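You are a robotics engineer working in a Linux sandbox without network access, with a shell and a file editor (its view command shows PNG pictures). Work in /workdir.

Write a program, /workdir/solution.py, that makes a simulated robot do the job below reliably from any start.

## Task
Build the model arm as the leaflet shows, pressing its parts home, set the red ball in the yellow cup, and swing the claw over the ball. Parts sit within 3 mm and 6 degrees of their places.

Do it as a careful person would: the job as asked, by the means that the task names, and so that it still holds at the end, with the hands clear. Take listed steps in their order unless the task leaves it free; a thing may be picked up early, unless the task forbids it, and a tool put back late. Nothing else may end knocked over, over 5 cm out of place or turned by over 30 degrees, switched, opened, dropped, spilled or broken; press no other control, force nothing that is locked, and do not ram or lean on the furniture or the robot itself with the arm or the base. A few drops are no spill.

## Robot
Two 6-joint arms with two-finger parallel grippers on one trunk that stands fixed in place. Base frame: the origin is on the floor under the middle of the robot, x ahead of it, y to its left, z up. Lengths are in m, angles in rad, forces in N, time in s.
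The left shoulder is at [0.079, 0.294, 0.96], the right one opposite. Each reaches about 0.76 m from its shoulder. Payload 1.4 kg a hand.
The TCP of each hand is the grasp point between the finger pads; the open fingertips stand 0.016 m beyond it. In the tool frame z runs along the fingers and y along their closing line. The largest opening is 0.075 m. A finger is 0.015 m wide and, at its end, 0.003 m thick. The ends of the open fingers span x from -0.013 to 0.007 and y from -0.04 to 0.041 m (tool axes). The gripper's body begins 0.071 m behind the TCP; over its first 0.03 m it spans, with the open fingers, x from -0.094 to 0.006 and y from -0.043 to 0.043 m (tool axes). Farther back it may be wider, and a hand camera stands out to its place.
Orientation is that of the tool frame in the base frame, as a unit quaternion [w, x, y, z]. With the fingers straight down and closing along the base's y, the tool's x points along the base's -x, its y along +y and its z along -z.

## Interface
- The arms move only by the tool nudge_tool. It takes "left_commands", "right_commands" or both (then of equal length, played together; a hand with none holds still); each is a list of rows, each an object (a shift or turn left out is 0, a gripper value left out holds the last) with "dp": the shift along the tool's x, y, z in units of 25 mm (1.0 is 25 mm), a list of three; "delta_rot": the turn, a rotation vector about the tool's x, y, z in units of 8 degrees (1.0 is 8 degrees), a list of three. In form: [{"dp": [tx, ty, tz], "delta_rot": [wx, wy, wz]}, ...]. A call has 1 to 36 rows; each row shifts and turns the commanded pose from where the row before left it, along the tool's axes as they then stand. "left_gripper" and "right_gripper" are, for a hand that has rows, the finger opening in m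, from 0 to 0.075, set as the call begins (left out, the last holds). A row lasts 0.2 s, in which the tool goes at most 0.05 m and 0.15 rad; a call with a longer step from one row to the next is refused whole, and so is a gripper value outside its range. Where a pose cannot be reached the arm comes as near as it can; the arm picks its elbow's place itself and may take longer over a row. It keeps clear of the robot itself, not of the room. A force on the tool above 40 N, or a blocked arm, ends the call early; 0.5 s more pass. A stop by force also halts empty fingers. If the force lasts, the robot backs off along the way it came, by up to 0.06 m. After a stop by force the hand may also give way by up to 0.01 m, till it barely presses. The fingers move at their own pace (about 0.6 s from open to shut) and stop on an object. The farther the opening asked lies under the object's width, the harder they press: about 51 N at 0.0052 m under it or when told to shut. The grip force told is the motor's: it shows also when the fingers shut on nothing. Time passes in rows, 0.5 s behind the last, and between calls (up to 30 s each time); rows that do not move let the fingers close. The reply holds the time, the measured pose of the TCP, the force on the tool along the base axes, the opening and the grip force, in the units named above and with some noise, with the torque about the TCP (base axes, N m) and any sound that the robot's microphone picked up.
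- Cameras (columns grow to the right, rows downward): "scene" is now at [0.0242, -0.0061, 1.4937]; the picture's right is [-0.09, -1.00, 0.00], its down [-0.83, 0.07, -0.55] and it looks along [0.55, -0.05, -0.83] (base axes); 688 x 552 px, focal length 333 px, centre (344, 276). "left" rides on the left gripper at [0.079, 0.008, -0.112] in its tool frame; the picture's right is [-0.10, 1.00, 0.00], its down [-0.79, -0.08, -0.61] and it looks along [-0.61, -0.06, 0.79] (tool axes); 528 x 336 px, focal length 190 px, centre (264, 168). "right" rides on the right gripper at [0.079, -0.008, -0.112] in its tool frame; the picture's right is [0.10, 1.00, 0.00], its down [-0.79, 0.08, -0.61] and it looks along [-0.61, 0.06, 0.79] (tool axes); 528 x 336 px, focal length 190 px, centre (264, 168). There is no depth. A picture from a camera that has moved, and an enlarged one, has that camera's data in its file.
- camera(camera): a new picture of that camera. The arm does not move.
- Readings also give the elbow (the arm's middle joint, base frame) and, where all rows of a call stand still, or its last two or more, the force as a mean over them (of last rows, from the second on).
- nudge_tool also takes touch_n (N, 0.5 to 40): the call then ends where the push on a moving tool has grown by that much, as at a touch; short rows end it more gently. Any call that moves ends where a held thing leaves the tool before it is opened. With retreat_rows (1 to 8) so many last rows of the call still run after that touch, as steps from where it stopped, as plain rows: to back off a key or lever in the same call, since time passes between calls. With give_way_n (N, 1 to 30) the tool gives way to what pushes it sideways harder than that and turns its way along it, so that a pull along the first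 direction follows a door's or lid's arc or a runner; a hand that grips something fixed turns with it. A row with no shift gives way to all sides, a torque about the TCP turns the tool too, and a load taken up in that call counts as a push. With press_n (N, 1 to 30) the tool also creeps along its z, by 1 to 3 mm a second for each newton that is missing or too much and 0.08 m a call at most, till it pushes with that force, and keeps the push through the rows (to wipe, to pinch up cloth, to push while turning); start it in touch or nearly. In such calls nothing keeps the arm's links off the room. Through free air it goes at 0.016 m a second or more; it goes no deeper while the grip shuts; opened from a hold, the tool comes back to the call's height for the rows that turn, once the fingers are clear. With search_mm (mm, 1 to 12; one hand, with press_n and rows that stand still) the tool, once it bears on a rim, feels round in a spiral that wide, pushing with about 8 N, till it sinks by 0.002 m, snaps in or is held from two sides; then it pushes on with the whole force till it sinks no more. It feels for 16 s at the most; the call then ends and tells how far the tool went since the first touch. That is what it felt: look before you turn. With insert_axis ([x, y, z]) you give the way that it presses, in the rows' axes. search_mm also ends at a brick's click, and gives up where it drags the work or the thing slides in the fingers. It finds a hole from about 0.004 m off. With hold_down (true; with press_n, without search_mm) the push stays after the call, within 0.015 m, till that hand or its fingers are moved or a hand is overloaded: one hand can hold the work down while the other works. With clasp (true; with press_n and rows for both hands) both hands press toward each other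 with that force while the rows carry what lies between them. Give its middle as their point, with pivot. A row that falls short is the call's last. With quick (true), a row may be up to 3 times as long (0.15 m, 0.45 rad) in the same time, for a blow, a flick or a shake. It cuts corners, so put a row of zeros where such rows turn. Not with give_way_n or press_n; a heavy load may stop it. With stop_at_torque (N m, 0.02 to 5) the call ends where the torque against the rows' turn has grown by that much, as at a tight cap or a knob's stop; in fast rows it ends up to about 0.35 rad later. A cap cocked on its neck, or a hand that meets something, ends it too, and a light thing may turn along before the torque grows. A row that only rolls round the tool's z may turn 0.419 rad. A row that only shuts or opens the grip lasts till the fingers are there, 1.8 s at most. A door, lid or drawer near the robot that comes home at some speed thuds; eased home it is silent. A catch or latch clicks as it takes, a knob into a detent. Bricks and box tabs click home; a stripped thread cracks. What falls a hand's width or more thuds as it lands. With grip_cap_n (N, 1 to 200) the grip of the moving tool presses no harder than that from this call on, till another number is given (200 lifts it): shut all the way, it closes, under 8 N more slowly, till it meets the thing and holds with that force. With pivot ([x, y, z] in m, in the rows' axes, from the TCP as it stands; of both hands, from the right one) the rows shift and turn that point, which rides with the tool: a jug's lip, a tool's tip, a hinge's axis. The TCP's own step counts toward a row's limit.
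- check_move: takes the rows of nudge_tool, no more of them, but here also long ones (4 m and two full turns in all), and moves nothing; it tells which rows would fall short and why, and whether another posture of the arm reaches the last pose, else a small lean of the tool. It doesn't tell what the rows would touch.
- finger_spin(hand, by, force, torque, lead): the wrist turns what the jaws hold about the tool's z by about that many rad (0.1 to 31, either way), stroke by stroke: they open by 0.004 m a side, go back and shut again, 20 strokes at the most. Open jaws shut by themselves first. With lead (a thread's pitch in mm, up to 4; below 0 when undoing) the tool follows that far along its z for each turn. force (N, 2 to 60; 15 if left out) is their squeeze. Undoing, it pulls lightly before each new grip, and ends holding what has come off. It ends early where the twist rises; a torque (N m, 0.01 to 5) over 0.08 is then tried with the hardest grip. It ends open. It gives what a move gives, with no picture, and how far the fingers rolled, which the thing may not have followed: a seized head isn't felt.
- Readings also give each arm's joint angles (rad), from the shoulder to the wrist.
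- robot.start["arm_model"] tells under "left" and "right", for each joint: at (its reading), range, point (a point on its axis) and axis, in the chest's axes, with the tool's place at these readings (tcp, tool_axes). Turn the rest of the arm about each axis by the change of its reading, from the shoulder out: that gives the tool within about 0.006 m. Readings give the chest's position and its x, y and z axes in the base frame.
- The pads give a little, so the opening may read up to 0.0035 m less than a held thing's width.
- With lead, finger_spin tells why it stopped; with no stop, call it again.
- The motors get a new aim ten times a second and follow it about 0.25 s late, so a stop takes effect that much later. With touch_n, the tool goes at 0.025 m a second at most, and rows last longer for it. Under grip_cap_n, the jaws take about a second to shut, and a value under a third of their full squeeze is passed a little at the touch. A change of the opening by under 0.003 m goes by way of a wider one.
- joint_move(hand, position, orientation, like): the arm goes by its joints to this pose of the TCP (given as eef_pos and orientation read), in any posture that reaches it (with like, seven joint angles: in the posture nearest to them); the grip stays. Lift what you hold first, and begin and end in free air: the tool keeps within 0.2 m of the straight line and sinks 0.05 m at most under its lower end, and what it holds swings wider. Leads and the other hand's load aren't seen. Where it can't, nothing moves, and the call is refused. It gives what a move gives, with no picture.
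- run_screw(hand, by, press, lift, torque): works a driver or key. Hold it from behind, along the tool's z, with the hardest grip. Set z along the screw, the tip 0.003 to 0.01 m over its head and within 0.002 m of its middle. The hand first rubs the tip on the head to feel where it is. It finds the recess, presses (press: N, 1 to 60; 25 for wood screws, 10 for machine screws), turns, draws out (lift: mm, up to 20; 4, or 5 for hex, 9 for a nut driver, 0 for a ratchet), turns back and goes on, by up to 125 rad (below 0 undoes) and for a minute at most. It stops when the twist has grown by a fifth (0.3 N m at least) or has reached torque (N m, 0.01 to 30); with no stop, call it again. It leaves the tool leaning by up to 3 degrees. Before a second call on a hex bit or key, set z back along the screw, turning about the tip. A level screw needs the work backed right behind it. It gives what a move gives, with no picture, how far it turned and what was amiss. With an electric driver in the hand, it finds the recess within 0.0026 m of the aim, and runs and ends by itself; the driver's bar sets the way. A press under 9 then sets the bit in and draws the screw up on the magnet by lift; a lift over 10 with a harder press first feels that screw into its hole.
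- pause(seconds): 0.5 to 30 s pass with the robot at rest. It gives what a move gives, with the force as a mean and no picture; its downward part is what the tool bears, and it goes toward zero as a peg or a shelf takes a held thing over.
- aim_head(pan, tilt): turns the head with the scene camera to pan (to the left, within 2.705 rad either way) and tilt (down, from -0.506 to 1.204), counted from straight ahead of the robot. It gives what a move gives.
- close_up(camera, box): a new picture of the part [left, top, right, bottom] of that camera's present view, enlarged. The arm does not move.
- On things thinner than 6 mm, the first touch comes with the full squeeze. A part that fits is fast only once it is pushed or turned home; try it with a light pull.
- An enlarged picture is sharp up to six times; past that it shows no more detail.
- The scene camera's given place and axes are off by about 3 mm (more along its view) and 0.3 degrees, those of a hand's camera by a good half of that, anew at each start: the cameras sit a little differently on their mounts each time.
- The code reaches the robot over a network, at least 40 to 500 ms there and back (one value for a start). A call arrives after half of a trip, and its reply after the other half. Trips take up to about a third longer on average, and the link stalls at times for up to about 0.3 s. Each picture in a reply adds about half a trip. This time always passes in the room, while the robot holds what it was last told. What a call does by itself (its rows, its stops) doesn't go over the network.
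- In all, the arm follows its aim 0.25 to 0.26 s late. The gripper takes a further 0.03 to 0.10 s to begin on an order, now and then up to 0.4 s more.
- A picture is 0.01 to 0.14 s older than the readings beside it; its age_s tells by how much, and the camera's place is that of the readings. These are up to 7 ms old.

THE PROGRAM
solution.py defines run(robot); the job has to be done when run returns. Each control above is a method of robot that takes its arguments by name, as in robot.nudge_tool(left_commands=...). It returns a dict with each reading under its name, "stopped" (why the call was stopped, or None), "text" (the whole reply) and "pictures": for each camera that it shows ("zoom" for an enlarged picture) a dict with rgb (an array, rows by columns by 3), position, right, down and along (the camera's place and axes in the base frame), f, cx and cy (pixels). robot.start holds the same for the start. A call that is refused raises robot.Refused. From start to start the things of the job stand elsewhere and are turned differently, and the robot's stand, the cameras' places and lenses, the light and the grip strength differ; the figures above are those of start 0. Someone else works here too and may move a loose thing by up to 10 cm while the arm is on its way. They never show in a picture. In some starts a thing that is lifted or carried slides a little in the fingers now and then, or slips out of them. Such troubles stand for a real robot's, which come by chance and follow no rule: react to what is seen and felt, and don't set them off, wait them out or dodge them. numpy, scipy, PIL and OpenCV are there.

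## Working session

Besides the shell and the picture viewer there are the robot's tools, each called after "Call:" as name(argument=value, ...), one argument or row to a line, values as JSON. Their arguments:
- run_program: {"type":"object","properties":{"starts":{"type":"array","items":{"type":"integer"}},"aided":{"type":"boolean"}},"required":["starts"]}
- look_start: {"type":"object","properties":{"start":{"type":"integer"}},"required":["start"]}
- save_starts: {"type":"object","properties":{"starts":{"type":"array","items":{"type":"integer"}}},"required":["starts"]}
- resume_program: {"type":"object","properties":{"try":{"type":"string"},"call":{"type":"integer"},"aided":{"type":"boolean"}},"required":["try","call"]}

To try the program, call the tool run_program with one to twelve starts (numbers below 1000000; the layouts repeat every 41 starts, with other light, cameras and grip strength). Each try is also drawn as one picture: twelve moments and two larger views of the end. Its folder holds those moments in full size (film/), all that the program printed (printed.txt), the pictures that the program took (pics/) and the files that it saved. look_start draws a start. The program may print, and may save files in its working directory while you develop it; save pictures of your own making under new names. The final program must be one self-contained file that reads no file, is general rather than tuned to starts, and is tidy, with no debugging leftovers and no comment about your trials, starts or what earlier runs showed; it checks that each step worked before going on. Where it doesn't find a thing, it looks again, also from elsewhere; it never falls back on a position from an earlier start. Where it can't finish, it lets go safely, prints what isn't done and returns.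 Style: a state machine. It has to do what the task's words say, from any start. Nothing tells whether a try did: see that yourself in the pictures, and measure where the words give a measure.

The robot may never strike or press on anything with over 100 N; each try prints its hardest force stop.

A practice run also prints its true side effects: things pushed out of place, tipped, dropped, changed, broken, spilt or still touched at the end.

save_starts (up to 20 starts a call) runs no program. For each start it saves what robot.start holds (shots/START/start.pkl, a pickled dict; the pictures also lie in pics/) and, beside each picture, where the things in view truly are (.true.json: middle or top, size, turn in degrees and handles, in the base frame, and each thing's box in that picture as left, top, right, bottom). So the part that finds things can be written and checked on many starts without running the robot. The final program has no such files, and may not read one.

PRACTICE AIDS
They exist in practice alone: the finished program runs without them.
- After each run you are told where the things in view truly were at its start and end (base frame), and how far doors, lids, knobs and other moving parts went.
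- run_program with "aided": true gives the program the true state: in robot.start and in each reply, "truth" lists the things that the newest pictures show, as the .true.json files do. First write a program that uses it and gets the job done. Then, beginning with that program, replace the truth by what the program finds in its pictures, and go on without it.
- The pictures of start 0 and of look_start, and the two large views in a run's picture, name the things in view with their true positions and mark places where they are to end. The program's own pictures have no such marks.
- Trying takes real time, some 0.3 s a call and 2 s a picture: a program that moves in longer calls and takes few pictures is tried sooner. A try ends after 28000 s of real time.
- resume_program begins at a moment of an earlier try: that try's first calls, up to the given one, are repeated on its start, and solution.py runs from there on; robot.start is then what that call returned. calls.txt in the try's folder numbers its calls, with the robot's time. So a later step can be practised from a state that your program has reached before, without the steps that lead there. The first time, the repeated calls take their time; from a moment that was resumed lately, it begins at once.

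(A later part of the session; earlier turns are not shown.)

Call:
run_program(
  starts=[66,67,68,69,70,72,73,74,75,78,79,96],
)

```text
start 66: the program ran to its end; ended at 1023 s after 666 calls; force stops 0; side effects: none; picture: runs/033_start66/film.png
truly, at the start (base frame, m): arm base middle [0.546, -0.296, 0.753], turned -88.0 degrees; counterweight middle [0.418, -0.051, 0.745], turned -90.0 degrees; claw jaw middle [0.622, -0.061, 0.756], turned 42.0 degrees; counterweight middle [0.418, -0.145, 0.745], turned -156.0 degrees; claw jaw middle [0.55, -0.072, 0.779], turned 90.0 degrees; red ball middle [0.514, -0.499, 0.766], turned -80.0 degrees; arm controller middle [0.575, 0.23, 0.761], turned -90.0 degrees; blue-hub motor middle [0.606, 0.142, 0.761], turned -90.0 degrees; ball cup middle [0.545, 0.055, 0.755], turned -90.0 degrees; orange-hub motor middle [0.54, 0.142, 0.766], turned -90.0 degrees; slanted strut middle [0.614, 0.025, 0.787], turned 96.0 degrees; boom middle [0.476, 0.152, 0.767], turned -90.0 degrees; green-hub motor middle [0.486, -0.012, 0.761], turned 90.0 degrees; turntable middle [0.545, -0.251, 0.766], turned to 0.0 degrees (shut 0.0, open 100.0); arm parts board middle [0.54, 0.08, 0.774], turned -90.0 degrees
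truly, at the end (base frame, m): arm base middle [0.546, -0.296, 0.753], turned -88.0 degrees; counterweight middle [0.544, -0.226, 0.908], turned -157.0 degrees; claw jaw middle [0.523, -0.412, 0.873], turned 91.0 degrees; counterweight middle [0.544, -0.226, 0.897], turned 132.0 degrees; claw jaw middle [0.574, -0.41, 0.873], turned -89.0 degrees; red ball middle [0.55, -0.411, 0.797], turned -90.0 degrees; arm controller middle [0.542, -0.177, 0.772], turned -88.0 degrees; blue-hub motor middle [0.497, -0.325, 0.772], turned -88.0 degrees; ball cup middle [0.55, -0.411, 0.766], turned -137.0 degrees; orange-hub motor middle [0.545, -0.251, 0.789], turned -88.0 degrees; slanted strut middle [0.545, -0.259, 0.843], turned -88.0 degrees; boom middle [0.546, -0.317, 0.897], turned -89.0 degrees; green-hub motor middle [0.546, -0.296, 0.907], turned -88.0 degrees; main keyboard first control key middle [0.437, -0.619, 0.757], slid to -0.0 (shut 0.0, open 0.004); main keyboard first system key middle [0.443, -0.642, 0.757], slid to -0.0 (shut 0.0, open 0.004); main keyboard first shift key middle [0.458, -0.623, 0.757], slid to -0.0 (shut 0.0, open 0.004)
truly, parts that move: turntable turns from 0 (shut) to 100 (open) degrees: 0 at the start, 0 to 58.7 on the way, 55 at the end; main keyboard first control key slides from 0 (shut) to 4 (open) mm: -0 at the start, -0 to -0 on the way, -0 at the end; main keyboard first system key slides from 0 (shut) to 4 (open) mm: -0 at the start, -0 to -0 on the way, -0 at the end; main keyboard first shift key slides from 0 (shut) to 4 (open) mm: -0 at the start, -0 to -0 on the way, -0 at the end; main keyboard escape key slides from 0 (shut) to 4 (open) mm: -0 at the start, -0 to -0 on the way, -0 at the end; main keyboard grave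 key slides from 0 (shut) to 4 (open) mm: -0 at the start, -0 to -0 on the way, -0 at the end; main keyboard first alt key slides from 0 (shut) to 4 (open) mm: -0 at the start, -0 to -0 on the way, -0 at the end; spare mouse second button slides from 0 (shut) to 1 (open) mm: -0 at the start, -0 to -0 on the way, -0 at the end
The cup is in place.
The blue motor is in place.
The controller is in place.
The orange motor is in place.
The strut is in place.
The boom is in place.
The lower counterweight is in place.
Trouble: the right arm was stopped: stopped in row 10 (right hand): the held thing left the tool; the commanded pose is now the measured one.
The upper counterweight is in place.
The green motor is in place.
The left jaw is in place.
The right jaw is in place.
The ball is in place.
The model is built, and the claw stands 0.3 degrees off the cup.

start 67: the program ran to its end; ended at 879 s after 600 calls; force stops 0; side effects: none; picture: runs/033_start67/film.png
truly, at the start (base frame, m): arm base middle [0.538, -0.297, 0.753], turned -90.0 degrees; counterweight middle [0.518, -0.02, 0.75], turned -74.0 degrees; claw jaw middle [0.59, -0.085, 0.779], turned -89.0 degrees; counterweight middle [0.418, -0.186, 0.745], turned 164.0 degrees; claw jaw middle [0.538, -0.086, 0.779], turned 91.0 degrees; red ball middle [0.538, -0.508, 0.766], turned -105.0 degrees; arm controller middle [0.579, 0.21, 0.761], turned 87.0 degrees; blue-hub motor middle [0.59, 0.129, 0.761], turned -89.0 degrees; ball cup middle [0.546, 0.042, 0.755], turned -178.0 degrees; orange-hub motor middle [0.524, 0.128, 0.766], turned -89.0 degrees; slanted strut middle [0.594, 0.034, 0.787], turned -89.0 degrees; boom middle [0.46, 0.137, 0.767], turned -89.0 degrees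; green-hub motor middle [0.459, -0.028, 0.761], turned -89.0 degrees; turntable middle [0.537, -0.252, 0.766], turned to 0.0 degrees (shut 0.0, open 100.0); arm parts board middle [0.525, 0.066, 0.774], turned -89.0 degrees
truly, at the end (base frame, m): arm base middle [0.537, -0.296, 0.753], turned -90.0 degrees; counterweight middle [0.537, -0.227, 0.908], turned -165.0 degrees; claw jaw middle [0.562, -0.412, 0.873], turned -90.0 degrees; counterweight middle [0.537, -0.226, 0.897], turned 93.0 degrees; claw jaw middle [0.51, -0.412, 0.873], turned 90.0 degrees; red ball middle [0.538, -0.411, 0.797], turned -99.0 degrees; arm controller middle [0.537, -0.177, 0.772], turned -89.0 degrees; blue-hub motor middle [0.487, -0.325, 0.772], turned -90.0 degrees; ball cup middle [0.538, -0.411, 0.766], turned 170.0 degrees; orange-hub motor middle [0.537, -0.252, 0.789], turned -90.0 degrees; slanted strut middle [0.537, -0.26, 0.843], turned -90.0 degrees; boom middle [0.537, -0.318, 0.897], turned -90.0 degrees; green-hub motor middle [0.537, -0.297, 0.907], turned -90.0 degrees; main keyboard first control key middle [0.437, -0.619, 0.757], slid to -0.0 (shut 0.0, open 0.004); main keyboard first system key middle [0.443, -0.642, 0.757], slid to -0.0 (shut 0.0, open 0.004); main keyboard first shift key middle [0.458, -0.623, 0.757], slid to -0.0 (shut 0.0, open 0.004)
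truly, parts that move: turntable turns from 0 (shut) to 100 (open) degrees: 0 at the start, 0 to 55.1 on the way, 55.1 at the end; main keyboard first control key slides from 0 (shut) to 4 (open) mm: -0 at the start, -0 to -0 on the way, -0 at the end; main keyboard first system key slides from 0 (shut) to 4 (open) mm: -0 at the start, -0 to -0 on the way, -0 at the end; main keyboard first shift key slides from 0 (shut) to 4 (open) mm: -0 at the start, -0 to -0 on the way, -0 at the end; main keyboard escape key slides from 0 (shut) to 4 (open) mm: -0 at the start, -0 to -0 on the way, -0 at the end; main keyboard grave key slides from 0 (shut) to 4 (open) mm: -0 at the start, -0 to -0 on the way, -0 at the end; spare mouse second button slides from 0 (shut) to 1 (open) mm: -0 at the start, -0 to -0 on the way, -0 at the end; spare mouse wheel turns from 0 (shut) to 360 (open) degrees: -0 at the start, -0 to -0 on the way, -0 at the end
The cup is in place.
The blue motor is in place.
The controller is in place.
The orange motor is in place.
The strut is in place.
The boom is in place.
The lower counterweight is in place.
The upper counterweight is in place.
The green motor is in place.
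The left jaw is in place.
The right jaw is in place.
The ball is in place.
The model is built, and the claw stands 0.7 degrees off the cup.

start 68: the program ran to its end; ended at 870 s after 559 calls; force stops 0; side effects: none; picture: runs/033_start68/film.png
truly, at the start (base frame, m): arm base middle [0.427, -0.165, 0.753], turned -86.0 degrees; counterweight middle [0.324, 0.133, 0.745], turned 38.0 degrees; claw jaw middle [0.525, 0.081, 0.757], turned -29.0 degrees; counterweight middle [0.325, 0.275, 0.745], turned -91.0 degrees; claw jaw middle [0.401, 0.05, 0.753], turned -19.0 degrees; red ball middle [0.408, -0.368, 0.766], turned -93.0 degrees; arm controller middle [0.475, 0.38, 0.761], turned -90.0 degrees; blue-hub motor middle [0.506, 0.292, 0.761], turned -90.0 degrees; ball cup middle [0.504, 0.207, 0.755], turned -92.0 degrees; orange-hub motor middle [0.44, 0.292, 0.766], turned -90.0 degrees; slanted strut middle [0.496, 0.142, 0.787], turned -12.0 degrees; boom middle [0.376, 0.302, 0.767], turned -90.0 degrees; green-hub motor middle [0.372, 0.137, 0.761], turned -90.0 degrees; arm parts board middle [0.44, 0.23, 0.774], turned -90.0 degrees; turntable middle [0.424, -0.12, 0.766], turned to 0.0 degrees (shut 0.0, open 100.0); link lead second plug middle [0.61, 0.364, 0.744], turned 163.0 degrees
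truly, at the end (base frame, m): arm base middle [0.426, -0.165, 0.753], turned -86.0 degrees; counterweight middle [0.422, -0.096, 0.897], turned 12.0 degrees; claw jaw middle [0.407, -0.282, 0.873], turned 93.0 degrees; counterweight middle [0.422, -0.095, 0.908], turned 160.0 degrees; claw jaw middle [0.458, -0.278, 0.873], turned -87.0 degrees; red ball middle [0.434, -0.28, 0.797], turned -106.0 degrees; arm controller middle [0.419, -0.046, 0.772], turned -86.0 degrees; blue-hub motor middle [0.378, -0.196, 0.772], turned -86.0 degrees; ball cup middle [0.434, -0.28, 0.766], turned 142.0 degrees; orange-hub motor middle [0.423, -0.12, 0.789], turned -87.0 degrees; slanted strut middle [0.424, -0.129, 0.843], turned -87.0 degrees; boom middle [0.427, -0.186, 0.897], turned -87.0 degrees; green-hub motor middle [0.426, -0.165, 0.907], turned -87.0 degrees; main keyboard space key middle [0.369, -0.581, 0.757], slid to -0.0 (shut 0.0, open 0.004); main keyboard first alt key middle [0.35, -0.515, 0.757], slid to -0.0 (shut 0.0, open 0.004); main keyboard first system key middle [0.343, -0.492, 0.757], slid to -0.0 (shut 0.0, open 0.004)
truly, parts that move: turntable turns from 0 (shut) to 100 (open) degrees: 0 at the start, 0 to 56.3 on the way, 56.3 at the end; main keyboard menu key slides from 0 (shut) to 4 (open) mm: -0 at the start, -0 to -0 on the way, -0 at the end; main keyboard caps lock key slides from 0 (shut) to 4 (open) mm: -0 at the start, -0 to -0 on the way, -0 at the end; main keyboard second control key slides from 0 (shut) to 4 (open) mm: -0 at the start, -0 to -0 on the way, -0 at the end; main keyboard space key slides from 0 (shut) to 4 (open) mm: -0 at the start, -0 to -0 on the way, -0 at the end; main keyboard first alt key slides from 0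 (shut) to 4 (open) mm: -0 at the start, -0 to -0 on the way, -0 at the end; main keyboard first system key slides from 0 (shut) to 4 (open) mm: -0 at the start, -0 to -0 on the way, -0 at the end; main keyboard escape key slides from 0 (shut) to 4 (open) mm: -0 at the start, -0 to -0 on the way, -0 at the end
The cup is in place.
The blue motor is in place.
The controller is in place.
The orange motor is in place.
The strut is in place.
The boom is in place.
The lower counterweight is in place.
The upper counterweight is in place.
The green motor is in place.
The left jaw is in place.
The right jaw is in place.
The ball is in place.
The model is built, and the claw stands 0.7 degrees off the cup.

start 69: the program ran to its end; ended at 1021 s after 606 calls; force stops 0; side effects: none; picture: runs/033_start69/film.png
truly, at the start (base frame, m): arm base middle [0.463, -0.311, 0.753], turned -95.0 degrees; counterweight middle [0.37, -0.106, 0.745], turned -176.0 degrees; claw jaw middle [0.368, -0.033, 0.753], turned 0.0 degrees; counterweight middle [0.548, -0.038, 0.75], turned -8.0 degrees; claw jaw middle [0.656, -0.352, 0.751], turned -60.0 degrees; red ball middle [0.52, -0.518, 0.766], turned -90.0 degrees; arm controller middle [0.525, 0.23, 0.761], turned -90.0 degrees; blue-hub motor middle [0.556, 0.142, 0.761], turned -90.0 degrees; ball cup middle [0.484, 0.049, 0.755], turned -179.0 degrees; orange-hub motor middle [0.49, 0.142, 0.766], turned -90.0 degrees; slanted strut middle [0.558, 0.047, 0.787], turned -90.0 degrees; boom middle [0.426, 0.152, 0.767], turned -90.0 degrees; green-hub motor middle [0.422, -0.013, 0.761], turned -90.0 degrees; turntable middle [0.467, -0.267, 0.766], turned to 0.0 degrees (shut 0.0, open 100.0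); arm parts board middle [0.49, 0.08, 0.774], turned -90.0 degrees; arm leaflet middle [0.695, -0.032, 0.873], turned -90.0 degrees
truly, at the end (base frame, m): arm base middle [0.463, -0.311, 0.753], turned -95.0 degrees; counterweight middle [0.468, -0.242, 0.897], turned 89.0 degrees; claw jaw middle [0.48, -0.428, 0.873], turned -94.0 degrees; counterweight middle [0.468, -0.242, 0.908], turned -125.0 degrees; claw jaw middle [0.429, -0.424, 0.873], turned 86.0 degrees; red ball middle [0.453, -0.426, 0.797], turned -44.0 degrees; arm controller middle [0.473, -0.193, 0.772], turned -95.0 degrees; blue-hub motor middle [0.411, -0.335, 0.772], turned -95.0 degrees; ball cup middle [0.453, -0.426, 0.766], turned 147.0 degrees; orange-hub motor middle [0.467, -0.267, 0.789], turned -95.0 degrees; slanted strut middle [0.466, -0.275, 0.843], turned -95.0 degrees; boom middle [0.462, -0.332, 0.897], turned -94.0 degrees; green-hub motor middle [0.463, -0.312, 0.907], turned -95.0 degrees; main keyboard first control key middle [0.387, -0.619, 0.757], slid to -0.0 (shut 0.0, open 0.004); main keyboard first system key middle [0.393, -0.642, 0.757], slid to -0.0 (shut 0.0, open 0.004); main keyboard first shift key middle [0.408, -0.623, 0.757], slid to -0.0 (shut 0.0, open 0.004)
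truly, parts that move: turntable turns from 0 (shut) to 100 (open) degrees: 0 at the start, 0 to 54.8 on the way, 54.8 at the end; main keyboard first control key slides from 0 (shut) to 4 (open) mm: -0 at the start, -0 to -0 on the way, -0 at the end; main keyboard first system key slides from 0 (shut) to 4 (open) mm: -0 at the start, -0 to -0 on the way, -0 at the end; main keyboard first shift key slides from 0 (shut) to 4 (open) mm: -0 at the start, -0 to -0 on the way, -0 at the end; main keyboard first alt key slides from 0 (shut) to 4 (open) mm: -0 at the start, -0 to -0 on the way, -0 at the end; main keyboard escape key slides from 0 (shut) to 4 (open) mm: -0 at the start, -0 to -0 on the way, -0 at the end; main keyboard grave key slides from 0 (shut) to 4 (open) mm: -0 at the start, -0 to -0 on the way, -0 at the end; spare mouse second button slides from 0 (shut) to 1 (open) mm: -0 at the start, -0 to -0 on the way, -0 at the end
The cup is in place.
The blue motor is in place.
The controller is in place.
Trouble: the orange does not show as it was seen.
The orange motor is in place.
The strut is in place.
The boom is in place.
The lower counterweight is in place.
The upper counterweight is in place.
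The green motor is in place.
The left jaw is in place.
The right jaw is in place.
The ball is in place.
The model is built, and the claw stands 0.2 degrees off the cup.

start 70: the program ran to its end; ended at 1010 s after 581 calls; force stops 0; side effects: none; picture: runs/033_start70/film.png
truly, at the start (base frame, m): arm base middle [0.519, -0.239, 0.753], turned -96.0 degrees; counterweight middle [0.417, 0.018, 0.745], turned 168.0 degrees; claw jaw middle [0.536, 0.031, 0.756], turned -111.0 degrees; counterweight middle [0.417, 0.115, 0.745], turned 63.0 degrees; claw jaw middle [0.55, -0.022, 0.779], turned 90.0 degrees; red ball middle [0.527, -0.462, 0.766], turned -73.0 degrees; arm controller middle [0.575, 0.28, 0.761], turned -90.0 degrees; blue-hub motor middle [0.606, 0.192, 0.761], turned -90.0 degrees; ball cup middle [0.545, 0.105, 0.755], turned -90.0 degrees; orange-hub motor middle [0.54, 0.192, 0.766], turned -90.0 degrees; slanted strut middle [0.608, 0.097, 0.787], turned -90.0 degrees; boom middle [0.476, 0.202, 0.767], turned -90.0 degrees; green-hub motor middle [0.472, 0.037, 0.761], turned -90.0 degrees; turntable middle [0.524, -0.195, 0.766], turned to 0.0 degrees (shut 0.0, open 100.0); arm parts board middle [0.54, 0.13, 0.774], turned -90.0 degrees
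truly, at the end (base frame, m): arm base middle [0.519, -0.239, 0.753], turned -96.0 degrees; counterweight middle [0.526, -0.17, 0.897], turned 110.0 degrees; claw jaw middle [0.53, -0.357, 0.873], turned -97.0 degrees; counterweight middle [0.526, -0.17, 0.908], turned 2.0 degrees; claw jaw middle [0.479, -0.351, 0.873], turned 83.0 degrees; red ball middle [0.506, -0.354, 0.797], turned -51.0 degrees; arm controller middle [0.531, -0.121, 0.772], turned -96.0 degrees; blue-hub motor middle [0.466, -0.262, 0.772], turned -96.0 degrees; ball cup middle [0.506, -0.354, 0.766], turned -147.0 degrees; orange-hub motor middle [0.523, -0.195, 0.789], turned -96.0 degrees; slanted strut middle [0.522, -0.203, 0.843], turned -97.0 degrees; boom middle [0.516, -0.26, 0.897], turned -97.0 degrees; green-hub motor middle [0.518, -0.24, 0.907], turned -96.0 degrees; main keyboard first control key middle [0.437, -0.569, 0.757], slid to -0.0 (shut 0.0, open 0.004); main keyboard first system key middle [0.443, -0.592, 0.757], slid to -0.0 (shut 0.0, open 0.004); main keyboard first alt key middle [0.45, -0.615, 0.757], slid to -0.0 (shut 0.0, open 0.004)
truly, parts that move: turntable turns from 0 (shut) to 100 (open) degrees: 0 at the start, 0 to 56.2 on the way, 54.4 at the end; main keyboard first control key slides from 0 (shut) to 4 (open) mm: -0 at the start, -0 to -0 on the way, -0 at the end; main keyboard first system key slides from 0 (shut) to 4 (open) mm: -0 at the start, -0 to -0 on the way, -0 at the end; main keyboard first alt key slides from 0 (shut) to 4 (open) mm: -0 at the start, -0 to -0 on the way, -0 at the end; main keyboard escape key slides from 0 (shut) to 4 (open) mm: -0 at the start, -0 to -0 on the way, -0 at the end; main keyboard grave key slides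 from 0 (shut) to 4 (open) mm: -0 at the start, -0 to -0 on the way, -0 at the end; spare mouse second button slides from 0 (shut) to 1 (open) mm: -0 at the start, -0 to -0 on the way, -0 at the end; spare mouse wheel turns from 0 (shut) to 360 (open) degrees: -0 at the start, -0 to -0 on the way, -0 at the end
The cup is in place.
The blue motor is in place.
The controller is in place.
The orange motor is in place.
The strut is in place.
The boom is in place.
The lower counterweight is in place.
The upper counterweight is in place.
The green motor is in place.
The left jaw is in place.
The right jaw is in place.
The ball is in place.
The model is built, and the claw stands 0.6 degrees off the cup.

start 72: the program ran to its end; ended at 879 s after 470 calls; force stops 0; side effects: none; picture: runs/033_start72/film.png
truly, at the start (base frame, m): arm base middle [0.435, -0.15, 0.753], turned -90.0 degrees; counterweight middle [0.43, 0.127, 0.75], turned -19.0 degrees; claw jaw middle [0.487, 0.038, 0.753], turned 27.0 degrees; counterweight middle [0.32, 0.089, 0.745], turned -5.0 degrees; claw jaw middle [0.391, 0.079, 0.756], turned -4.0 degrees; red ball middle [0.436, -0.353, 0.766], turned -82.0 degrees; arm controller middle [0.475, 0.38, 0.761], turned -90.0 degrees; blue-hub motor middle [0.506, 0.292, 0.761], turned -90.0 degrees; ball cup middle [0.445, 0.205, 0.755], turned -90.0 degrees; orange-hub motor middle [0.44, 0.292, 0.766], turned -90.0 degrees; slanted strut middle [0.508, 0.197, 0.787], turned -90.0 degrees; boom middle [0.376, 0.302, 0.767], turned -90.0 degrees; green-hub motor middle [0.372, 0.137, 0.761], turned -90.0 degrees; arm parts board middle [0.44, 0.23, 0.774], turned -90.0 degrees; turntable middle [0.435,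 -0.105, 0.766], turned to 0.0 degrees (shut 0.0, open 100.0); arm leaflet middle [0.645, 0.118, 0.873], turned -90.0 degrees
truly, at the end (base frame, m): arm base middle [0.435, -0.15, 0.753], turned -90.0 degrees; counterweight middle [0.435, -0.081, 0.908], turned -31.0 degrees; claw jaw middle [0.407, -0.265, 0.873], turned 89.0 degrees; counterweight middle [0.435, -0.081, 0.897], turned -37.0 degrees; claw jaw middle [0.458, -0.265, 0.873], turned -91.0 degrees; red ball middle [0.434, -0.265, 0.797], turned -93.0 degrees; arm controller middle [0.435, -0.031, 0.772], turned -90.0 degrees; blue-hub motor middle [0.385, -0.178, 0.772], turned -90.0 degrees; ball cup middle [0.434, -0.265, 0.766], turned -120.0 degrees; orange-hub motor middle [0.435, -0.105, 0.789], turned -91.0 degrees; slanted strut middle [0.435, -0.114, 0.843], turned -91.0 degrees; boom middle [0.434, -0.171, 0.897], turned -91.0 degrees; green-hub motor middle [0.434, -0.15, 0.907], turned -91.0 degrees; main keyboard space key middle [0.369, -0.581, 0.757], slid to -0.0 (shut 0.0, open 0.004); main keyboard first alt key middle [0.35, -0.515, 0.757], slid to -0.0 (shut 0.0, open 0.004); main keyboard first system key middle [0.343, -0.492, 0.757], slid to -0.0 (shut 0.0, open 0.004)
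truly, parts that move: turntable turns from 0 (shut) to 100 (open) degrees: 0 at the start, 0 to 55.9 on the way, 55.6 at the end; main keyboard first control key slides from 0 (shut) to 4 (open) mm: -0 at the start, -0 to -0 on the way, -0 at the end; main keyboard first shift key slides from 0 (shut) to 4 (open) mm: -0 at the start, -0 to -0 on the way, -0 at the end; main keyboard caps lock key slides from 0 (shut) to 4 (open) mm: -0 at the start, -0 to -0 on the way, -0 at the end; main keyboard space key slides from 0 (shut) to 4 (open) mm: -0 at the start, -0 to -0 on the way, -0 at the end; main keyboard first alt key slides from 0 (shut) to 4 (open) mm: -0 at the start, -0 to -0 on the way, -0 at the end; main keyboard first system key slides from 0 (shut) to 4 (open) mm: -0 at the start, -0 to -0 on the way, -0 at the end; main keyboard escape key slides from 0 (shut) to 4 (open) mm: -0 at the start, -0 to -0 on the way, -0 at the end
The cup is in place.
The blue motor is in place.
The controller is in place.
The orange motor is in place.
The strut is in place.
The boom is in place.
The lower counterweight is in place.
The upper counterweight is in place.
The green motor is in place.
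The left jaw is in place.
The right jaw is in place.
The ball is in place.
The model is built, and the claw stands 0.9 degrees off the cup.

start 73: the program ran to its end; ended at 1273 s after 624 calls; force stops 0; side effects: none; picture: runs/033_start73/film.png
truly, at the start (base frame, m): arm base middle [0.469, -0.245, 0.753], turned -85.0 degrees; counterweight middle [0.365, -0.004, 0.745], turned -145.0 degrees; claw jaw middle [0.553, 0.011, 0.756], turned -108.0 degrees; counterweight middle [0.437, -0.04, 0.75], turned -159.0 degrees; claw jaw middle [0.626, -0.273, 0.751], turned 164.0 degrees; red ball middle [0.623, -0.443, 0.766], turned -63.0 degrees; arm controller middle [0.525, 0.28, 0.761], turned -90.0 degrees; blue-hub motor middle [0.556, 0.192, 0.761], turned -90.0 degrees; ball cup middle [0.495, 0.105, 0.755], turned -90.0 degrees; orange-hub motor middle [0.49, 0.192, 0.766], turned -90.0 degrees; slanted strut middle [0.558, 0.097, 0.787], turned -90.0 degrees; boom middle [0.426, 0.202, 0.767], turned -90.0 degrees; green-hub motor middle [0.422, 0.037, 0.761], turned -90.0 degrees; turntable middle [0.466, -0.2, 0.766], turned to 0.0 degrees (shut 0.0, open 100.0); arm parts board middle [0.49, 0.13, 0.774], turned -90.0 degrees; arm leaflet middle [0.695, 0.018, 0.873], turned -90.0 degrees
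truly, at the end (base frame, m): arm base middle [0.469, -0.245, 0.753], turned -86.0 degrees; counterweight middle [0.463, -0.176, 0.908], turned 149.0 degrees; claw jaw middle [0.503, -0.358, 0.873], turned -86.0 degrees; counterweight middle [0.463, -0.175, 0.897], turned 97.0 degrees; claw jaw middle [0.452, -0.362, 0.873], turned 94.0 degrees; red ball middle [0.478, -0.36, 0.797], turned -48.0 degrees; arm controller middle [0.46, -0.126, 0.772], turned -85.0 degrees; blue-hub motor middle [0.421, -0.277, 0.772], turned -85.0 degrees; ball cup middle [0.478, -0.36, 0.766], turned -114.0 degrees; orange-hub motor middle [0.465, -0.2, 0.789], turned -86.0 degrees; slanted strut middle [0.466, -0.209, 0.843], turned -85.0 degrees; boom middle [0.471, -0.266, 0.897], turned -86.0 degrees; green-hub motor middle [0.469, -0.245, 0.907], turned -86.0 degrees; main keyboard first control key middle [0.387, -0.569, 0.757], slid to -0.0 (shut 0.0, open 0.004); main keyboard first system key middle [0.393, -0.592, 0.757], slid to -0.0 (shut 0.0, open 0.004); main keyboard first alt key middle [0.4, -0.615, 0.757], slid to -0.0 (shut 0.0, open 0.004)
truly, parts that move: turntable turns from 0 (shut) to 100 (open) degrees: 0 at the start, 0 to 55 on the way, 55 at the end; main keyboard first control key slides from 0 (shut) to 4 (open) mm: -0 at the start, -0 to -0 on the way, -0 at the end; main keyboard first system key slides from 0 (shut) to 4 (open) mm: -0 at the start, -0 to -0 on the way, -0 at the end; main keyboard first shift key slides from 0 (shut) to 4 (open) mm: -0 at the start, -0 to -0 on the way, -0 at the end; main keyboard first alt key slides from 0 (shut) to 4 (open) mm: -0 at the start, -0 to -0 on the way, -0 at the end; main keyboard escape key slides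 from 0 (shut) to 4 (open) mm: -0 at the start, -0 to -0 on the way, -0 at the end; main keyboard grave key slides from 0 (shut) to 4 (open) mm: -0 at the start, -0 to -0 on the way, -0 at the end; spare mouse second button slides from 0 (shut) to 1 (open) mm: -0 at the start, -0 to -0 on the way, -0 at the end
The cup is in place.
The blue motor is in place.
The controller is in place.
The orange motor is in place.
The strut is in place.
The boom is in place.
The lower counterweight is in place.
The upper counterweight is in place.
The green motor is in place.
The left jaw is in place.
The right jaw is in place.
The ball is in place.
The model is built, and the claw stands 0.5 degrees off the cup.

start 74: the program ran to its end; ended at 822 s after 516 calls; force stops 0; side effects: none; picture: runs/033_start74/film.png
truly, at the start (base frame, m): arm base middle [0.485, -0.25, 0.753], turned -90.0 degrees; counterweight middle [0.537, 0.027, 0.75], turned -136.0 degrees; claw jaw middle [0.632, -0.25, 0.751], turned -111.0 degrees; counterweight middle [0.354, 0.037, 0.745], turned 137.0 degrees; claw jaw middle [0.5, -0.022, 0.779], turned 90.0 degrees; red ball middle [0.509, -0.455, 0.766], turned -86.0 degrees; arm controller middle [0.525, 0.28, 0.761], turned -90.0 degrees; blue-hub motor middle [0.556, 0.192, 0.761], turned -90.0 degrees; ball cup middle [0.523, 0.097, 0.755], turned 68.0 degrees; orange-hub motor middle [0.49, 0.192, 0.766], turned -90.0 degrees; slanted strut middle [0.373, -0.106, 0.782], turned -80.0 degrees; boom middle [0.426, 0.202, 0.767], turned -90.0 degrees; green-hub motor middle [0.422, 0.037, 0.761], turned -90.0 degrees; turntable middle [0.485, -0.205, 0.766], turned to 0.0 degrees (shut 0.0, open 100.0);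 arm parts board middle [0.49, 0.13, 0.774], turned -90.0 degrees; arm leaflet middle [0.695, 0.018, 0.873], turned -90.0 degrees
truly, at the end (base frame, m): arm base middle [0.484, -0.25, 0.753], turned -90.0 degrees; counterweight middle [0.485, -0.18, 0.908], turned 174.0 degrees; claw jaw middle [0.508, -0.365, 0.873], turned -91.0 degrees; counterweight middle [0.485, -0.179, 0.897], turned 67.0 degrees; claw jaw middle [0.456, -0.364, 0.873], turned 89.0 degrees; red ball middle [0.484, -0.365, 0.797], turned -59.0 degrees; arm controller middle [0.484, -0.131, 0.772], turned -90.0 degrees; blue-hub motor middle [0.434, -0.277, 0.772], turned -90.0 degrees; ball cup middle [0.484, -0.365, 0.766], turned 34.0 degrees; orange-hub motor middle [0.484, -0.205, 0.789], turned -91.0 degrees; slanted strut middle [0.484, -0.213, 0.843], turned -90.0 degrees; boom middle [0.483, -0.271, 0.897], turned -91.0 degrees; green-hub motor middle [0.484, -0.25, 0.907], turned -90.0 degrees; main keyboard first control key middle [0.387, -0.569, 0.757], slid to -0.0 (shut 0.0, open 0.004); main keyboard first system key middle [0.393, -0.592, 0.757], slid to -0.0 (shut 0.0, open 0.004); main keyboard first alt key middle [0.4, -0.615, 0.757], slid to -0.0 (shut 0.0, open 0.004)
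truly, parts that move: turntable turns from 0 (shut) to 100 (open) degrees: 0 at the start, 0 to 56.6 on the way, 55.5 at the end; main keyboard first control key slides from 0 (shut) to 4 (open) mm: -0 at the start, -0 to -0 on the way, -0 at the end; main keyboard first shift key slides from 0 (shut) to 4 (open) mm: -0 at the start, -0 to -0 on the way, -0 at the end; main keyboard caps lock key slides from 0 (shut) to 4 (open) mm: -0 at the start, -0 to -0 on the way, -0 at the end; main keyboard first system key slides from 0 (shut) to 4 (open) mm: -0 at the start, -0 to -0 on the way, -0 at the end; main keyboard first alt key slides from 0 (shut) to 4 (open) mm: -0 at the start, -0 to -0 on the way, -0 at the end; main keyboard escape key slides from 0 (shut) to 4 (open) mm: -0 at the start, -0 to -0 on the way, -0 at the end; main keyboard grave key slides from 0 (shut) to 4 (open) mm: -0 at the start, -0 to -0 on the way, -0 at the end
The cup is in place.
The blue motor is in place.
The controller is in place.
The orange motor is in place.
The strut is in place.
The boom is in place.
The lower counterweight is in place.
The upper counterweight is in place.
The green motor is in place.
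The left jaw is in place.
The right jaw is in place.
The ball is in place.
The model is built, and the claw stands 0.5 degrees off the cup.

start 75: the program ran to its end; ended at 1118 s after 688 calls; force stops 0; side effects: none; picture: runs/033_start75/film.png
truly, at the start (base frame, m): arm base middle [0.379, -0.153, 0.753], turned -90.0 degrees; counterweight middle [0.269, 0.34, 0.745], turned 97.0 degrees; claw jaw middle [0.523, -0.15, 0.751], turned -56.0 degrees; counterweight middle [0.324, 0.063, 0.75], turned -90.0 degrees; claw jaw middle [0.453, 0.137, 0.756], turned 89.0 degrees; red ball middle [0.376, -0.361, 0.766], turned -94.0 degrees; arm controller middle [0.425, 0.38, 0.761], turned -90.0 degrees; blue-hub motor middle [0.456, 0.292, 0.761], turned -90.0 degrees; ball cup middle [0.533, 0.372, 0.75], turned 15.0 degrees; orange-hub motor middle [0.39, 0.292, 0.766], turned -90.0 degrees; slanted strut middle [0.458, 0.197, 0.787], turned -90.0 degrees; boom middle [0.326, 0.302, 0.767], turned -90.0 degrees; green-hub motor middle [0.322, 0.137, 0.761], turned -90.0 degrees; turntable middle [0.38, -0.108, 0.766], turned to 0.0 degrees (shut 0.0, open 100.0); arm parts board middle [0.39, 0.23, 0.774], turned -90.0 degrees; arm leaflet middle [0.595, 0.118, 0.873], turned -90.0 degrees
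truly, at the end (base frame, m): arm base middle [0.379, -0.153, 0.753], turned -90.0 degrees; counterweight middle [0.38, -0.084, 0.908], turned 108.0 degrees; claw jaw middle [0.354, -0.268, 0.873], turned 90.0 degrees; counterweight middle [0.38, -0.084, 0.897], turned -161.0 degrees; claw jaw middle [0.405, -0.268, 0.873], turned -90.0 degrees; red ball middle [0.379, -0.268, 0.797], turned -147.0 degrees; arm controller middle [0.38, -0.034, 0.772], turned -91.0 degrees; blue-hub motor middle [0.329, -0.181, 0.772], turned -91.0 degrees; ball cup middle [0.379, -0.268, 0.766], turned 147.0 degrees; orange-hub motor middle [0.38, -0.108, 0.789], turned -90.0 degrees; slanted strut middle [0.38, -0.117, 0.843], turned -90.0 degrees; boom middle [0.38, -0.174, 0.897], turned -90.0 degrees; green-hub motor middle [0.38, -0.153, 0.907], turned -90.0 degrees; main keyboard space key middle [0.319, -0.581, 0.757], slid to -0.0 (shut 0.0, open 0.004); main keyboard first alt key middle [0.3, -0.515, 0.757], slid to -0.0 (shut 0.0, open 0.004); main keyboard letter v key middle [0.332, -0.558, 0.757], slid to -0.0 (shut 0.0, open 0.004)
truly, parts that move: turntable turns from 0 (shut) to 100 (open) degrees: 0 at the start, 0 to 53.7 on the way, 53.7 at the end; main keyboard first shift key slides from 0 (shut) to 4 (open) mm: -0 at the start, -0 to -0 on the way, -0 at the end; main keyboard letter a key slides from 0 (shut) to 4 (open) mm: -0 at the start, -0 to -0 on the way, -0 at the end; main keyboard letter e key slides from 0 (shut) to 4 (open) mm: -0 at the start, -0 to -0 on the way, -0 at the end; main keyboard space key slides from 0 (shut) to 4 (open) mm: -0 at the start, -0 to -0 on the way, -0 at the end; main keyboard first alt key slides from 0 (shut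) to 4 (open) mm: -0 at the start, -0 to -0 on the way, -0 at the end; main keyboard letter v key slides from 0 (shut) to 4 (open) mm: -0 at the start, -0 to -0 on the way, -0 at the end; main keyboard escape key slides from 0 (shut) to 4 (open) mm: -0 at the start, -0 to -0 on the way, -0 at the end
Trouble: the left hand stays 8 mm short of the cup.
Trouble: the left hand stays 8 mm short of the cup.
The cup is in place.
The blue motor is in place.
The controller is in place.
The orange motor is in place.
The strut is in place.
The boom is in place.
The lower counterweight is in place.
The upper counterweight is in place.
The green motor is in place.
The left jaw is in place.
The right jaw is in place.
The ball is in place.
The model is built, and the claw stands 0.2 degrees off the cup.

start 78: the program ran to its end; ended at 885 s after 498 calls; force stops 0; side effects: none; picture: runs/033_start78/film.png
truly, at the start (base frame, m): arm base middle [0.485, -0.185, 0.753], turned -89.0 degrees; counterweight middle [0.562, 0.273, 0.75], turned 84.0 degrees; claw jaw middle [0.446, 0.069, 0.756], turned -90.0 degrees; counterweight middle [0.37, -0.034, 0.745], turned 90.0 degrees; claw jaw middle [0.557, 0.14, 0.756], turned 14.0 degrees; red ball middle [0.515, -0.406, 0.766], turned -122.0 degrees; arm controller middle [0.525, 0.33, 0.761], turned -90.0 degrees; blue-hub motor middle [0.552, 0.216, 0.761], turned -166.0 degrees; ball cup middle [0.495, 0.155, 0.755], turned -90.0 degrees; orange-hub motor middle [0.49, 0.242, 0.766], turned -90.0 degrees; slanted strut middle [0.372, 0.263, 0.782], turned 80.0 degrees; boom middle [0.426, 0.252, 0.767], turned -90.0 degrees; green-hub motor middle [0.658, -0.268, 0.756], turned -2.0 degrees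; turntable middle [0.484, -0.14, 0.766], turned to 0.0 degrees (shut 0.0, open 100.0); arm parts board middle [0.49, 0.18, 0.774], turned -90.0 degrees; main keyboard first control key middle [0.387, -0.519, 0.757], slid to -0.0 (shut 0.0, open 0.004)
truly, at the end (base frame, m): arm base middle [0.485, -0.185, 0.753], turned -89.0 degrees; counterweight middle [0.483, -0.115, 0.908], turned -26.0 degrees; claw jaw middle [0.512, -0.299, 0.873], turned -89.0 degrees; counterweight middle [0.483, -0.115, 0.897], turned 39.0 degrees; claw jaw middle [0.461, -0.301, 0.873], turned 91.0 degrees; red ball middle [0.487, -0.3, 0.797], turned -95.0 degrees; arm controller middle [0.482, -0.066, 0.772], turned -89.0 degrees; blue-hub motor middle [0.435, -0.214, 0.772], turned -89.0 degrees; ball cup middle [0.487, -0.3, 0.766], turned -139.0 degrees; orange-hub motor middle [0.484, -0.14, 0.789], turned -89.0 degrees; slanted strut middle [0.484, -0.148, 0.843], turned -89.0 degrees; boom middle [0.485, -0.206, 0.897], turned -89.0 degrees; green-hub motor middle [0.485, -0.185, 0.907], turned -89.0 degrees; main keyboard first system key middle [0.393, -0.542, 0.757], slid to -0.0 (shut 0.0, open 0.004); main keyboard first alt key middle [0.4, -0.565, 0.757], slid to -0.0 (shut 0.0, open 0.004); main keyboard first control key middle [0.387, -0.519, 0.757], slid to -0.0 (shut 0.0, open 0.004)
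truly, parts that move: turntable turns from 0 (shut) to 100 (open) degrees: 0 at the start, 0 to 55.3 on the way, 55.3 at the end; main keyboard first control key slides from 0 (shut) to 4 (open) mm: -0 at the start, -0 to -0 on the way, -0 at the end; main keyboard first system key slides from 0 (shut) to 4 (open) mm: -0 at the start, -0 to -0 on the way, -0 at the end; main keyboard first alt key slides from 0 (shut) to 4 (open) mm: -0 at the start, -0 to -0 on the way, -0 at the end; main keyboard escape key slides from 0 (shut) to 4 (open) mm: -0 at the start, -0 to -0 on the way, -0 at the end; main keyboard grave key slides from 0 (shut) to 4 (open) mm: -0 at the start, -0 to -0 on the way, -0 at the end; spare mouse second button slides from 0 (shut) to 1 (open) mm: -0 at the start, -0 to -0 on the way, -0 at the end; spare mouse wheel turns from 0 (shut) to 360 (open) degrees: -0 at the start, -0 to -0 on the way, -0 at the end
The cup is in place.
The blue motor is in place.
The controller is in place.
The orange motor is in place.
The strut is in place.
The boom is in place.
The lower counterweight is in place.
The upper counterweight is in place.
The green motor is in place.
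The left jaw is in place.
The right jaw is in place.
The ball is in place.
The model is built, and the claw stands 0.3 degrees off the cup.

start 79: the program ran to its end; ended at 1170 s after 619 calls; force stops 0; side effects: none; picture: runs/033_start79/film.png
truly, at the start (base frame, m): arm base middle [0.435, -0.3, 0.753], turned -90.0 degrees; counterweight middle [0.315, 0.205, 0.745], turned -42.0 degrees; claw jaw middle [0.579, -0.34, 0.751], turned -12.0 degrees; counterweight middle [0.388, -0.056, 0.75], turned -129.0 degrees; claw jaw middle [0.414, -0.126, 0.754], turned 128.0 degrees; red ball middle [0.5, -0.51, 0.766], turned -80.0 degrees; arm controller middle [0.475, 0.23, 0.761], turned -90.0 degrees; blue-hub motor middle [0.506, 0.142, 0.761], turned -90.0 degrees; ball cup middle [0.445, 0.055, 0.755], turned -90.0 degrees; orange-hub motor middle [0.44, 0.142, 0.766], turned -90.0 degrees; slanted strut middle [0.516, -0.048, 0.787], turned 80.0 degrees; boom middle [0.376, 0.152, 0.767], turned -90.0 degrees; green-hub motor middle [0.319, -0.193, 0.756], turned 99.0 degrees; turntable middle [0.435, -0.255, 0.766], turned to -0.0 degrees (shut 0.0, open 100.0); arm parts board middle [0.44, 0.08, 0.774], turned -90.0 degrees; arm leaflet middle [0.645, -0.032, 0.873], turned -90.0 degrees
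truly, at the end (base frame, m): arm base middle [0.435, -0.3, 0.753], turned -90.0 degrees; counterweight middle [0.435, -0.23, 0.908], turned -132.0 degrees; claw jaw middle [0.409, -0.415, 0.873], turned 90.0 degrees; counterweight middle [0.435, -0.23, 0.897], turned 101.0 degrees; claw jaw middle [0.46, -0.415, 0.873], turned -90.0 degrees; red ball middle [0.435, -0.415, 0.797], turned -90.0 degrees; arm controller middle [0.435, -0.181, 0.772], turned -91.0 degrees; blue-hub motor middle [0.385, -0.328, 0.772], turned -90.0 degrees; ball cup middle [0.435, -0.415, 0.766], turned -162.0 degrees; orange-hub motor middle [0.435, -0.255, 0.789], turned -90.0 degrees; slanted strut middle [0.435, -0.264, 0.843], turned -90.0 degrees; boom middle [0.435, -0.321, 0.897], turned -90.0 degrees; green-hub motor middle [0.435, -0.3, 0.907], turned -90.0 degrees; main keyboard first control key middle [0.337, -0.619, 0.757], slid to -0.0 (shut 0.0, open 0.004); main keyboard first system key middle [0.343, -0.642, 0.757], slid to -0.0 (shut 0.0, open 0.004); main keyboard first shift key middle [0.358, -0.623, 0.757], slid to -0.0 (shut 0.0, open 0.004)
truly, parts that move: turntable turns from 0 (shut) to 100 (open) degrees: -0 at the start, -0 to 55.5 on the way, 55.5 at the end; main keyboard first shift key slides from 0 (shut) to 4 (open) mm: -0 at the start, -0 to -0 on the way, -0 at the end; main keyboard caps lock key slides from 0 (shut) to 4 (open) mm: -0 at the start, -0 to -0 on the way, -0 at the end; main keyboard tab key slides from 0 (shut) to 4 (open) mm: -0 at the start, -0 to -0 on the way, -0 at the end; main keyboard first control key slides from 0 (shut) to 4 (open) mm: -0 at the start, -0 to -0 on the way, -0 at the end; main keyboard first system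 key slides from 0 (shut) to 4 (open) mm: -0 at the start, -0 to -0 on the way, -0 at the end; main keyboard escape key slides from 0 (shut) to 4 (open) mm: -0 at the start, -0 to -0 on the way, -0 at the end; main keyboard grave key slides from 0 (shut) to 4 (open) mm: -0 at the start, -0 to -0 on the way, -0 at the end
The cup is in place.
The blue motor is in place.
The controller is in place.
The orange motor is in place.
The strut is in place.
The boom is in place.
The lower counterweight is in place.
The upper counterweight is in place.
The green motor is in place.
The left jaw is in place.
The right jaw is in place.
The ball is in place.
The model is built, and the claw stands 0.1 degrees off the cup.

start 96: the program ran to its end; ended at 1070 s after 597 calls; force stops 0; side effects: none; picture: runs/033_start96/film.png
truly, at the start (base frame, m): arm base middle [0.407, -0.272, 0.753], turned -90.0 degrees; counterweight middle [0.398, -0.035, 0.75], turned -8.0 degrees; claw jaw middle [0.505, -0.074, 0.754], turned 90.0 degrees; counterweight middle [0.313, -0.067, 0.745], turned -137.0 degrees; claw jaw middle [0.597, -0.292, 0.751], turned -46.0 degrees; red ball middle [0.579, -0.421, 0.766], turned -53.0 degrees; arm controller middle [0.493, 0.264, 0.761], turned -83.0 degrees; blue-hub motor middle [0.506, 0.192, 0.761], turned -90.0 degrees; ball cup middle [0.445, 0.105, 0.755], turned -90.0 degrees; orange-hub motor middle [0.44, 0.192, 0.766], turned -90.0 degrees; slanted strut middle [0.508, 0.097, 0.787], turned -90.0 degrees; boom middle [0.376, 0.202, 0.767], turned -90.0 degrees; green-hub motor middle [0.409, 0.034, 0.761], turned 168.0 degrees; turntable middle [0.407, -0.227, 0.766], turned to 0.0 degrees (shut 0.0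, open 100.0); arm parts board middle [0.44, 0.13, 0.774], turned -90.0 degrees; arm leaflet middle [0.645, 0.018, 0.873], turned -90.0 degrees
truly, at the end (base frame, m): arm base middle [0.406, -0.271, 0.753], turned -90.0 degrees; counterweight middle [0.407, -0.202, 0.908], turned -116.0 degrees; claw jaw middle [0.381, -0.387, 0.873], turned 90.0 degrees; counterweight middle [0.406, -0.201, 0.897], turned 151.0 degrees; claw jaw middle [0.433, -0.386, 0.873], turned -90.0 degrees; red ball middle [0.406, -0.386, 0.797], turned -59.0 degrees; arm controller middle [0.406, -0.152, 0.772], turned -90.0 degrees; blue-hub motor middle [0.356, -0.299, 0.772], turned -90.0 degrees; ball cup middle [0.406, -0.386, 0.766], turned -120.0 degrees; orange-hub motor middle [0.406, -0.226, 0.789], turned -89.0 degrees; slanted strut middle [0.407, -0.235, 0.843], turned -89.0 degrees; boom middle [0.407, -0.293, 0.897], turned -90.0 degrees; green-hub motor middle [0.407, -0.272, 0.907], turned -90.0 degrees; main keyboard first control key middle [0.337, -0.569, 0.757], slid to -0.0 (shut 0.0, open 0.004); main keyboard first system key middle [0.343, -0.592, 0.757], slid to -0.0 (shut 0.0, open 0.004); main keyboard first alt key middle [0.35, -0.615, 0.757], slid to -0.0 (shut 0.0, open 0.004)
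truly, parts that move: turntable turns from 0 (shut) to 100 (open) degrees: 0 at the start, 0 to 54 on the way, 54 at the end; main keyboard first control key slides from 0 (shut) to 4 (open) mm: -0 at the start, -0 to -0 on the way, -0 at the end; main keyboard first shift key slides from 0 (shut) to 4 (open) mm: -0 at the start, -0 to -0 on the way, -0 at the end; main keyboard caps lock key slides from 0 (shut) to 4 (open) mm: -0 at the start, -0 to -0 on the way, -0 at the end; main keyboard first system key slides from 0 (shut) to 4 (open) mm: -0 at the start, -0 to -0 on the way, -0 at the end; main keyboard first alt key slides from 0 (shut) to 4 (open) mm: -0 at the start, -0 to -0 on the way, -0 at the end; main keyboard escape key slides from 0 (shut) to 4 (open) mm: -0 at the start, -0 to -0 on the way, -0 at the end; main keyboard grave key slides from 0 (shut) to 4 (open) mm: -0 at the start, -0 to -0 on the way, -0 at the end
The cup is in place.
The blue motor is in place.
The controller is in place.
Trouble: the left arm was stopped: stopped in row 10 (left hand): the held thing left the tool; the commanded pose is now the measured one.
The orange motor is in place.
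The strut is in place.
The boom is in place.
The lower counterweight is in place.
The upper counterweight is in place.
The green motor is in place.
The left jaw is in place.
The right jaw is in place.
The ball is in place.
The model is built, and the claw stands 0.3 degrees off the cup.
```

```bash
cd /workdir; ls runs/033_start66 runs/033_start66/film | head -40; ls dev; cp solution.py bak/solution_final_033.py; tail -5 runs/033_start66/printed.txt; grep -il "truly" -r runs/033_start66 | head
```

```text
runs/033_start66:
calls.txt
film
film.png
pics
printed.txt
solution.py

runs/033_start66/film:
00_0s.png
01_42s.png
02_79s.png
03_119s.png
04_167s.png
05_233s.png
06_364s.png
07_517s.png
08_671s.png
09_791s.png
10_930s.png
11_1023s.png
an1.py
ba.py
ba2.py
ba3.py
ba4.py
brief.sh
cad.json
cad.py
dsum.py
e10.py
e11.py
e12.py
e13.py
e17.py
e19.py
e21.py
ed.py
heights.py
kin0.py
lib0.py
lint.py
matches.py
meas.py
mont.py
mount.sh
mounts.py
probe.py
resume.py
show.py
snap.py
story.sh
survey_runs.txt
t_board.py
t_depth.py
t_drop.py
t_fake.py
t_len.py
t_look.py
t_new.py
t_plan.py
t_stand.py
t_stripe.py
t_survey.py
t_way.py
t_why.py
topple.py
trace.py
truthworld.py
vis.py
world0.pkl
world1.pkl
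world10.pkl
world11.pkl
world12.pkl
world13.pkl
world14.pkl
world15.pkl
world16.pkl
world17.pkl
world18.pkl
world2.pkl
world3.pkl
world4.pkl
world5.pkl
world6.pkl
world7.pkl
world8.pkl
world9.pkl
The green motor is in place.
The left jaw is in place.
The right jaw is in place.
The ball is in place.
The model is built, and the claw stands 0.3 degrees off the cup.
```

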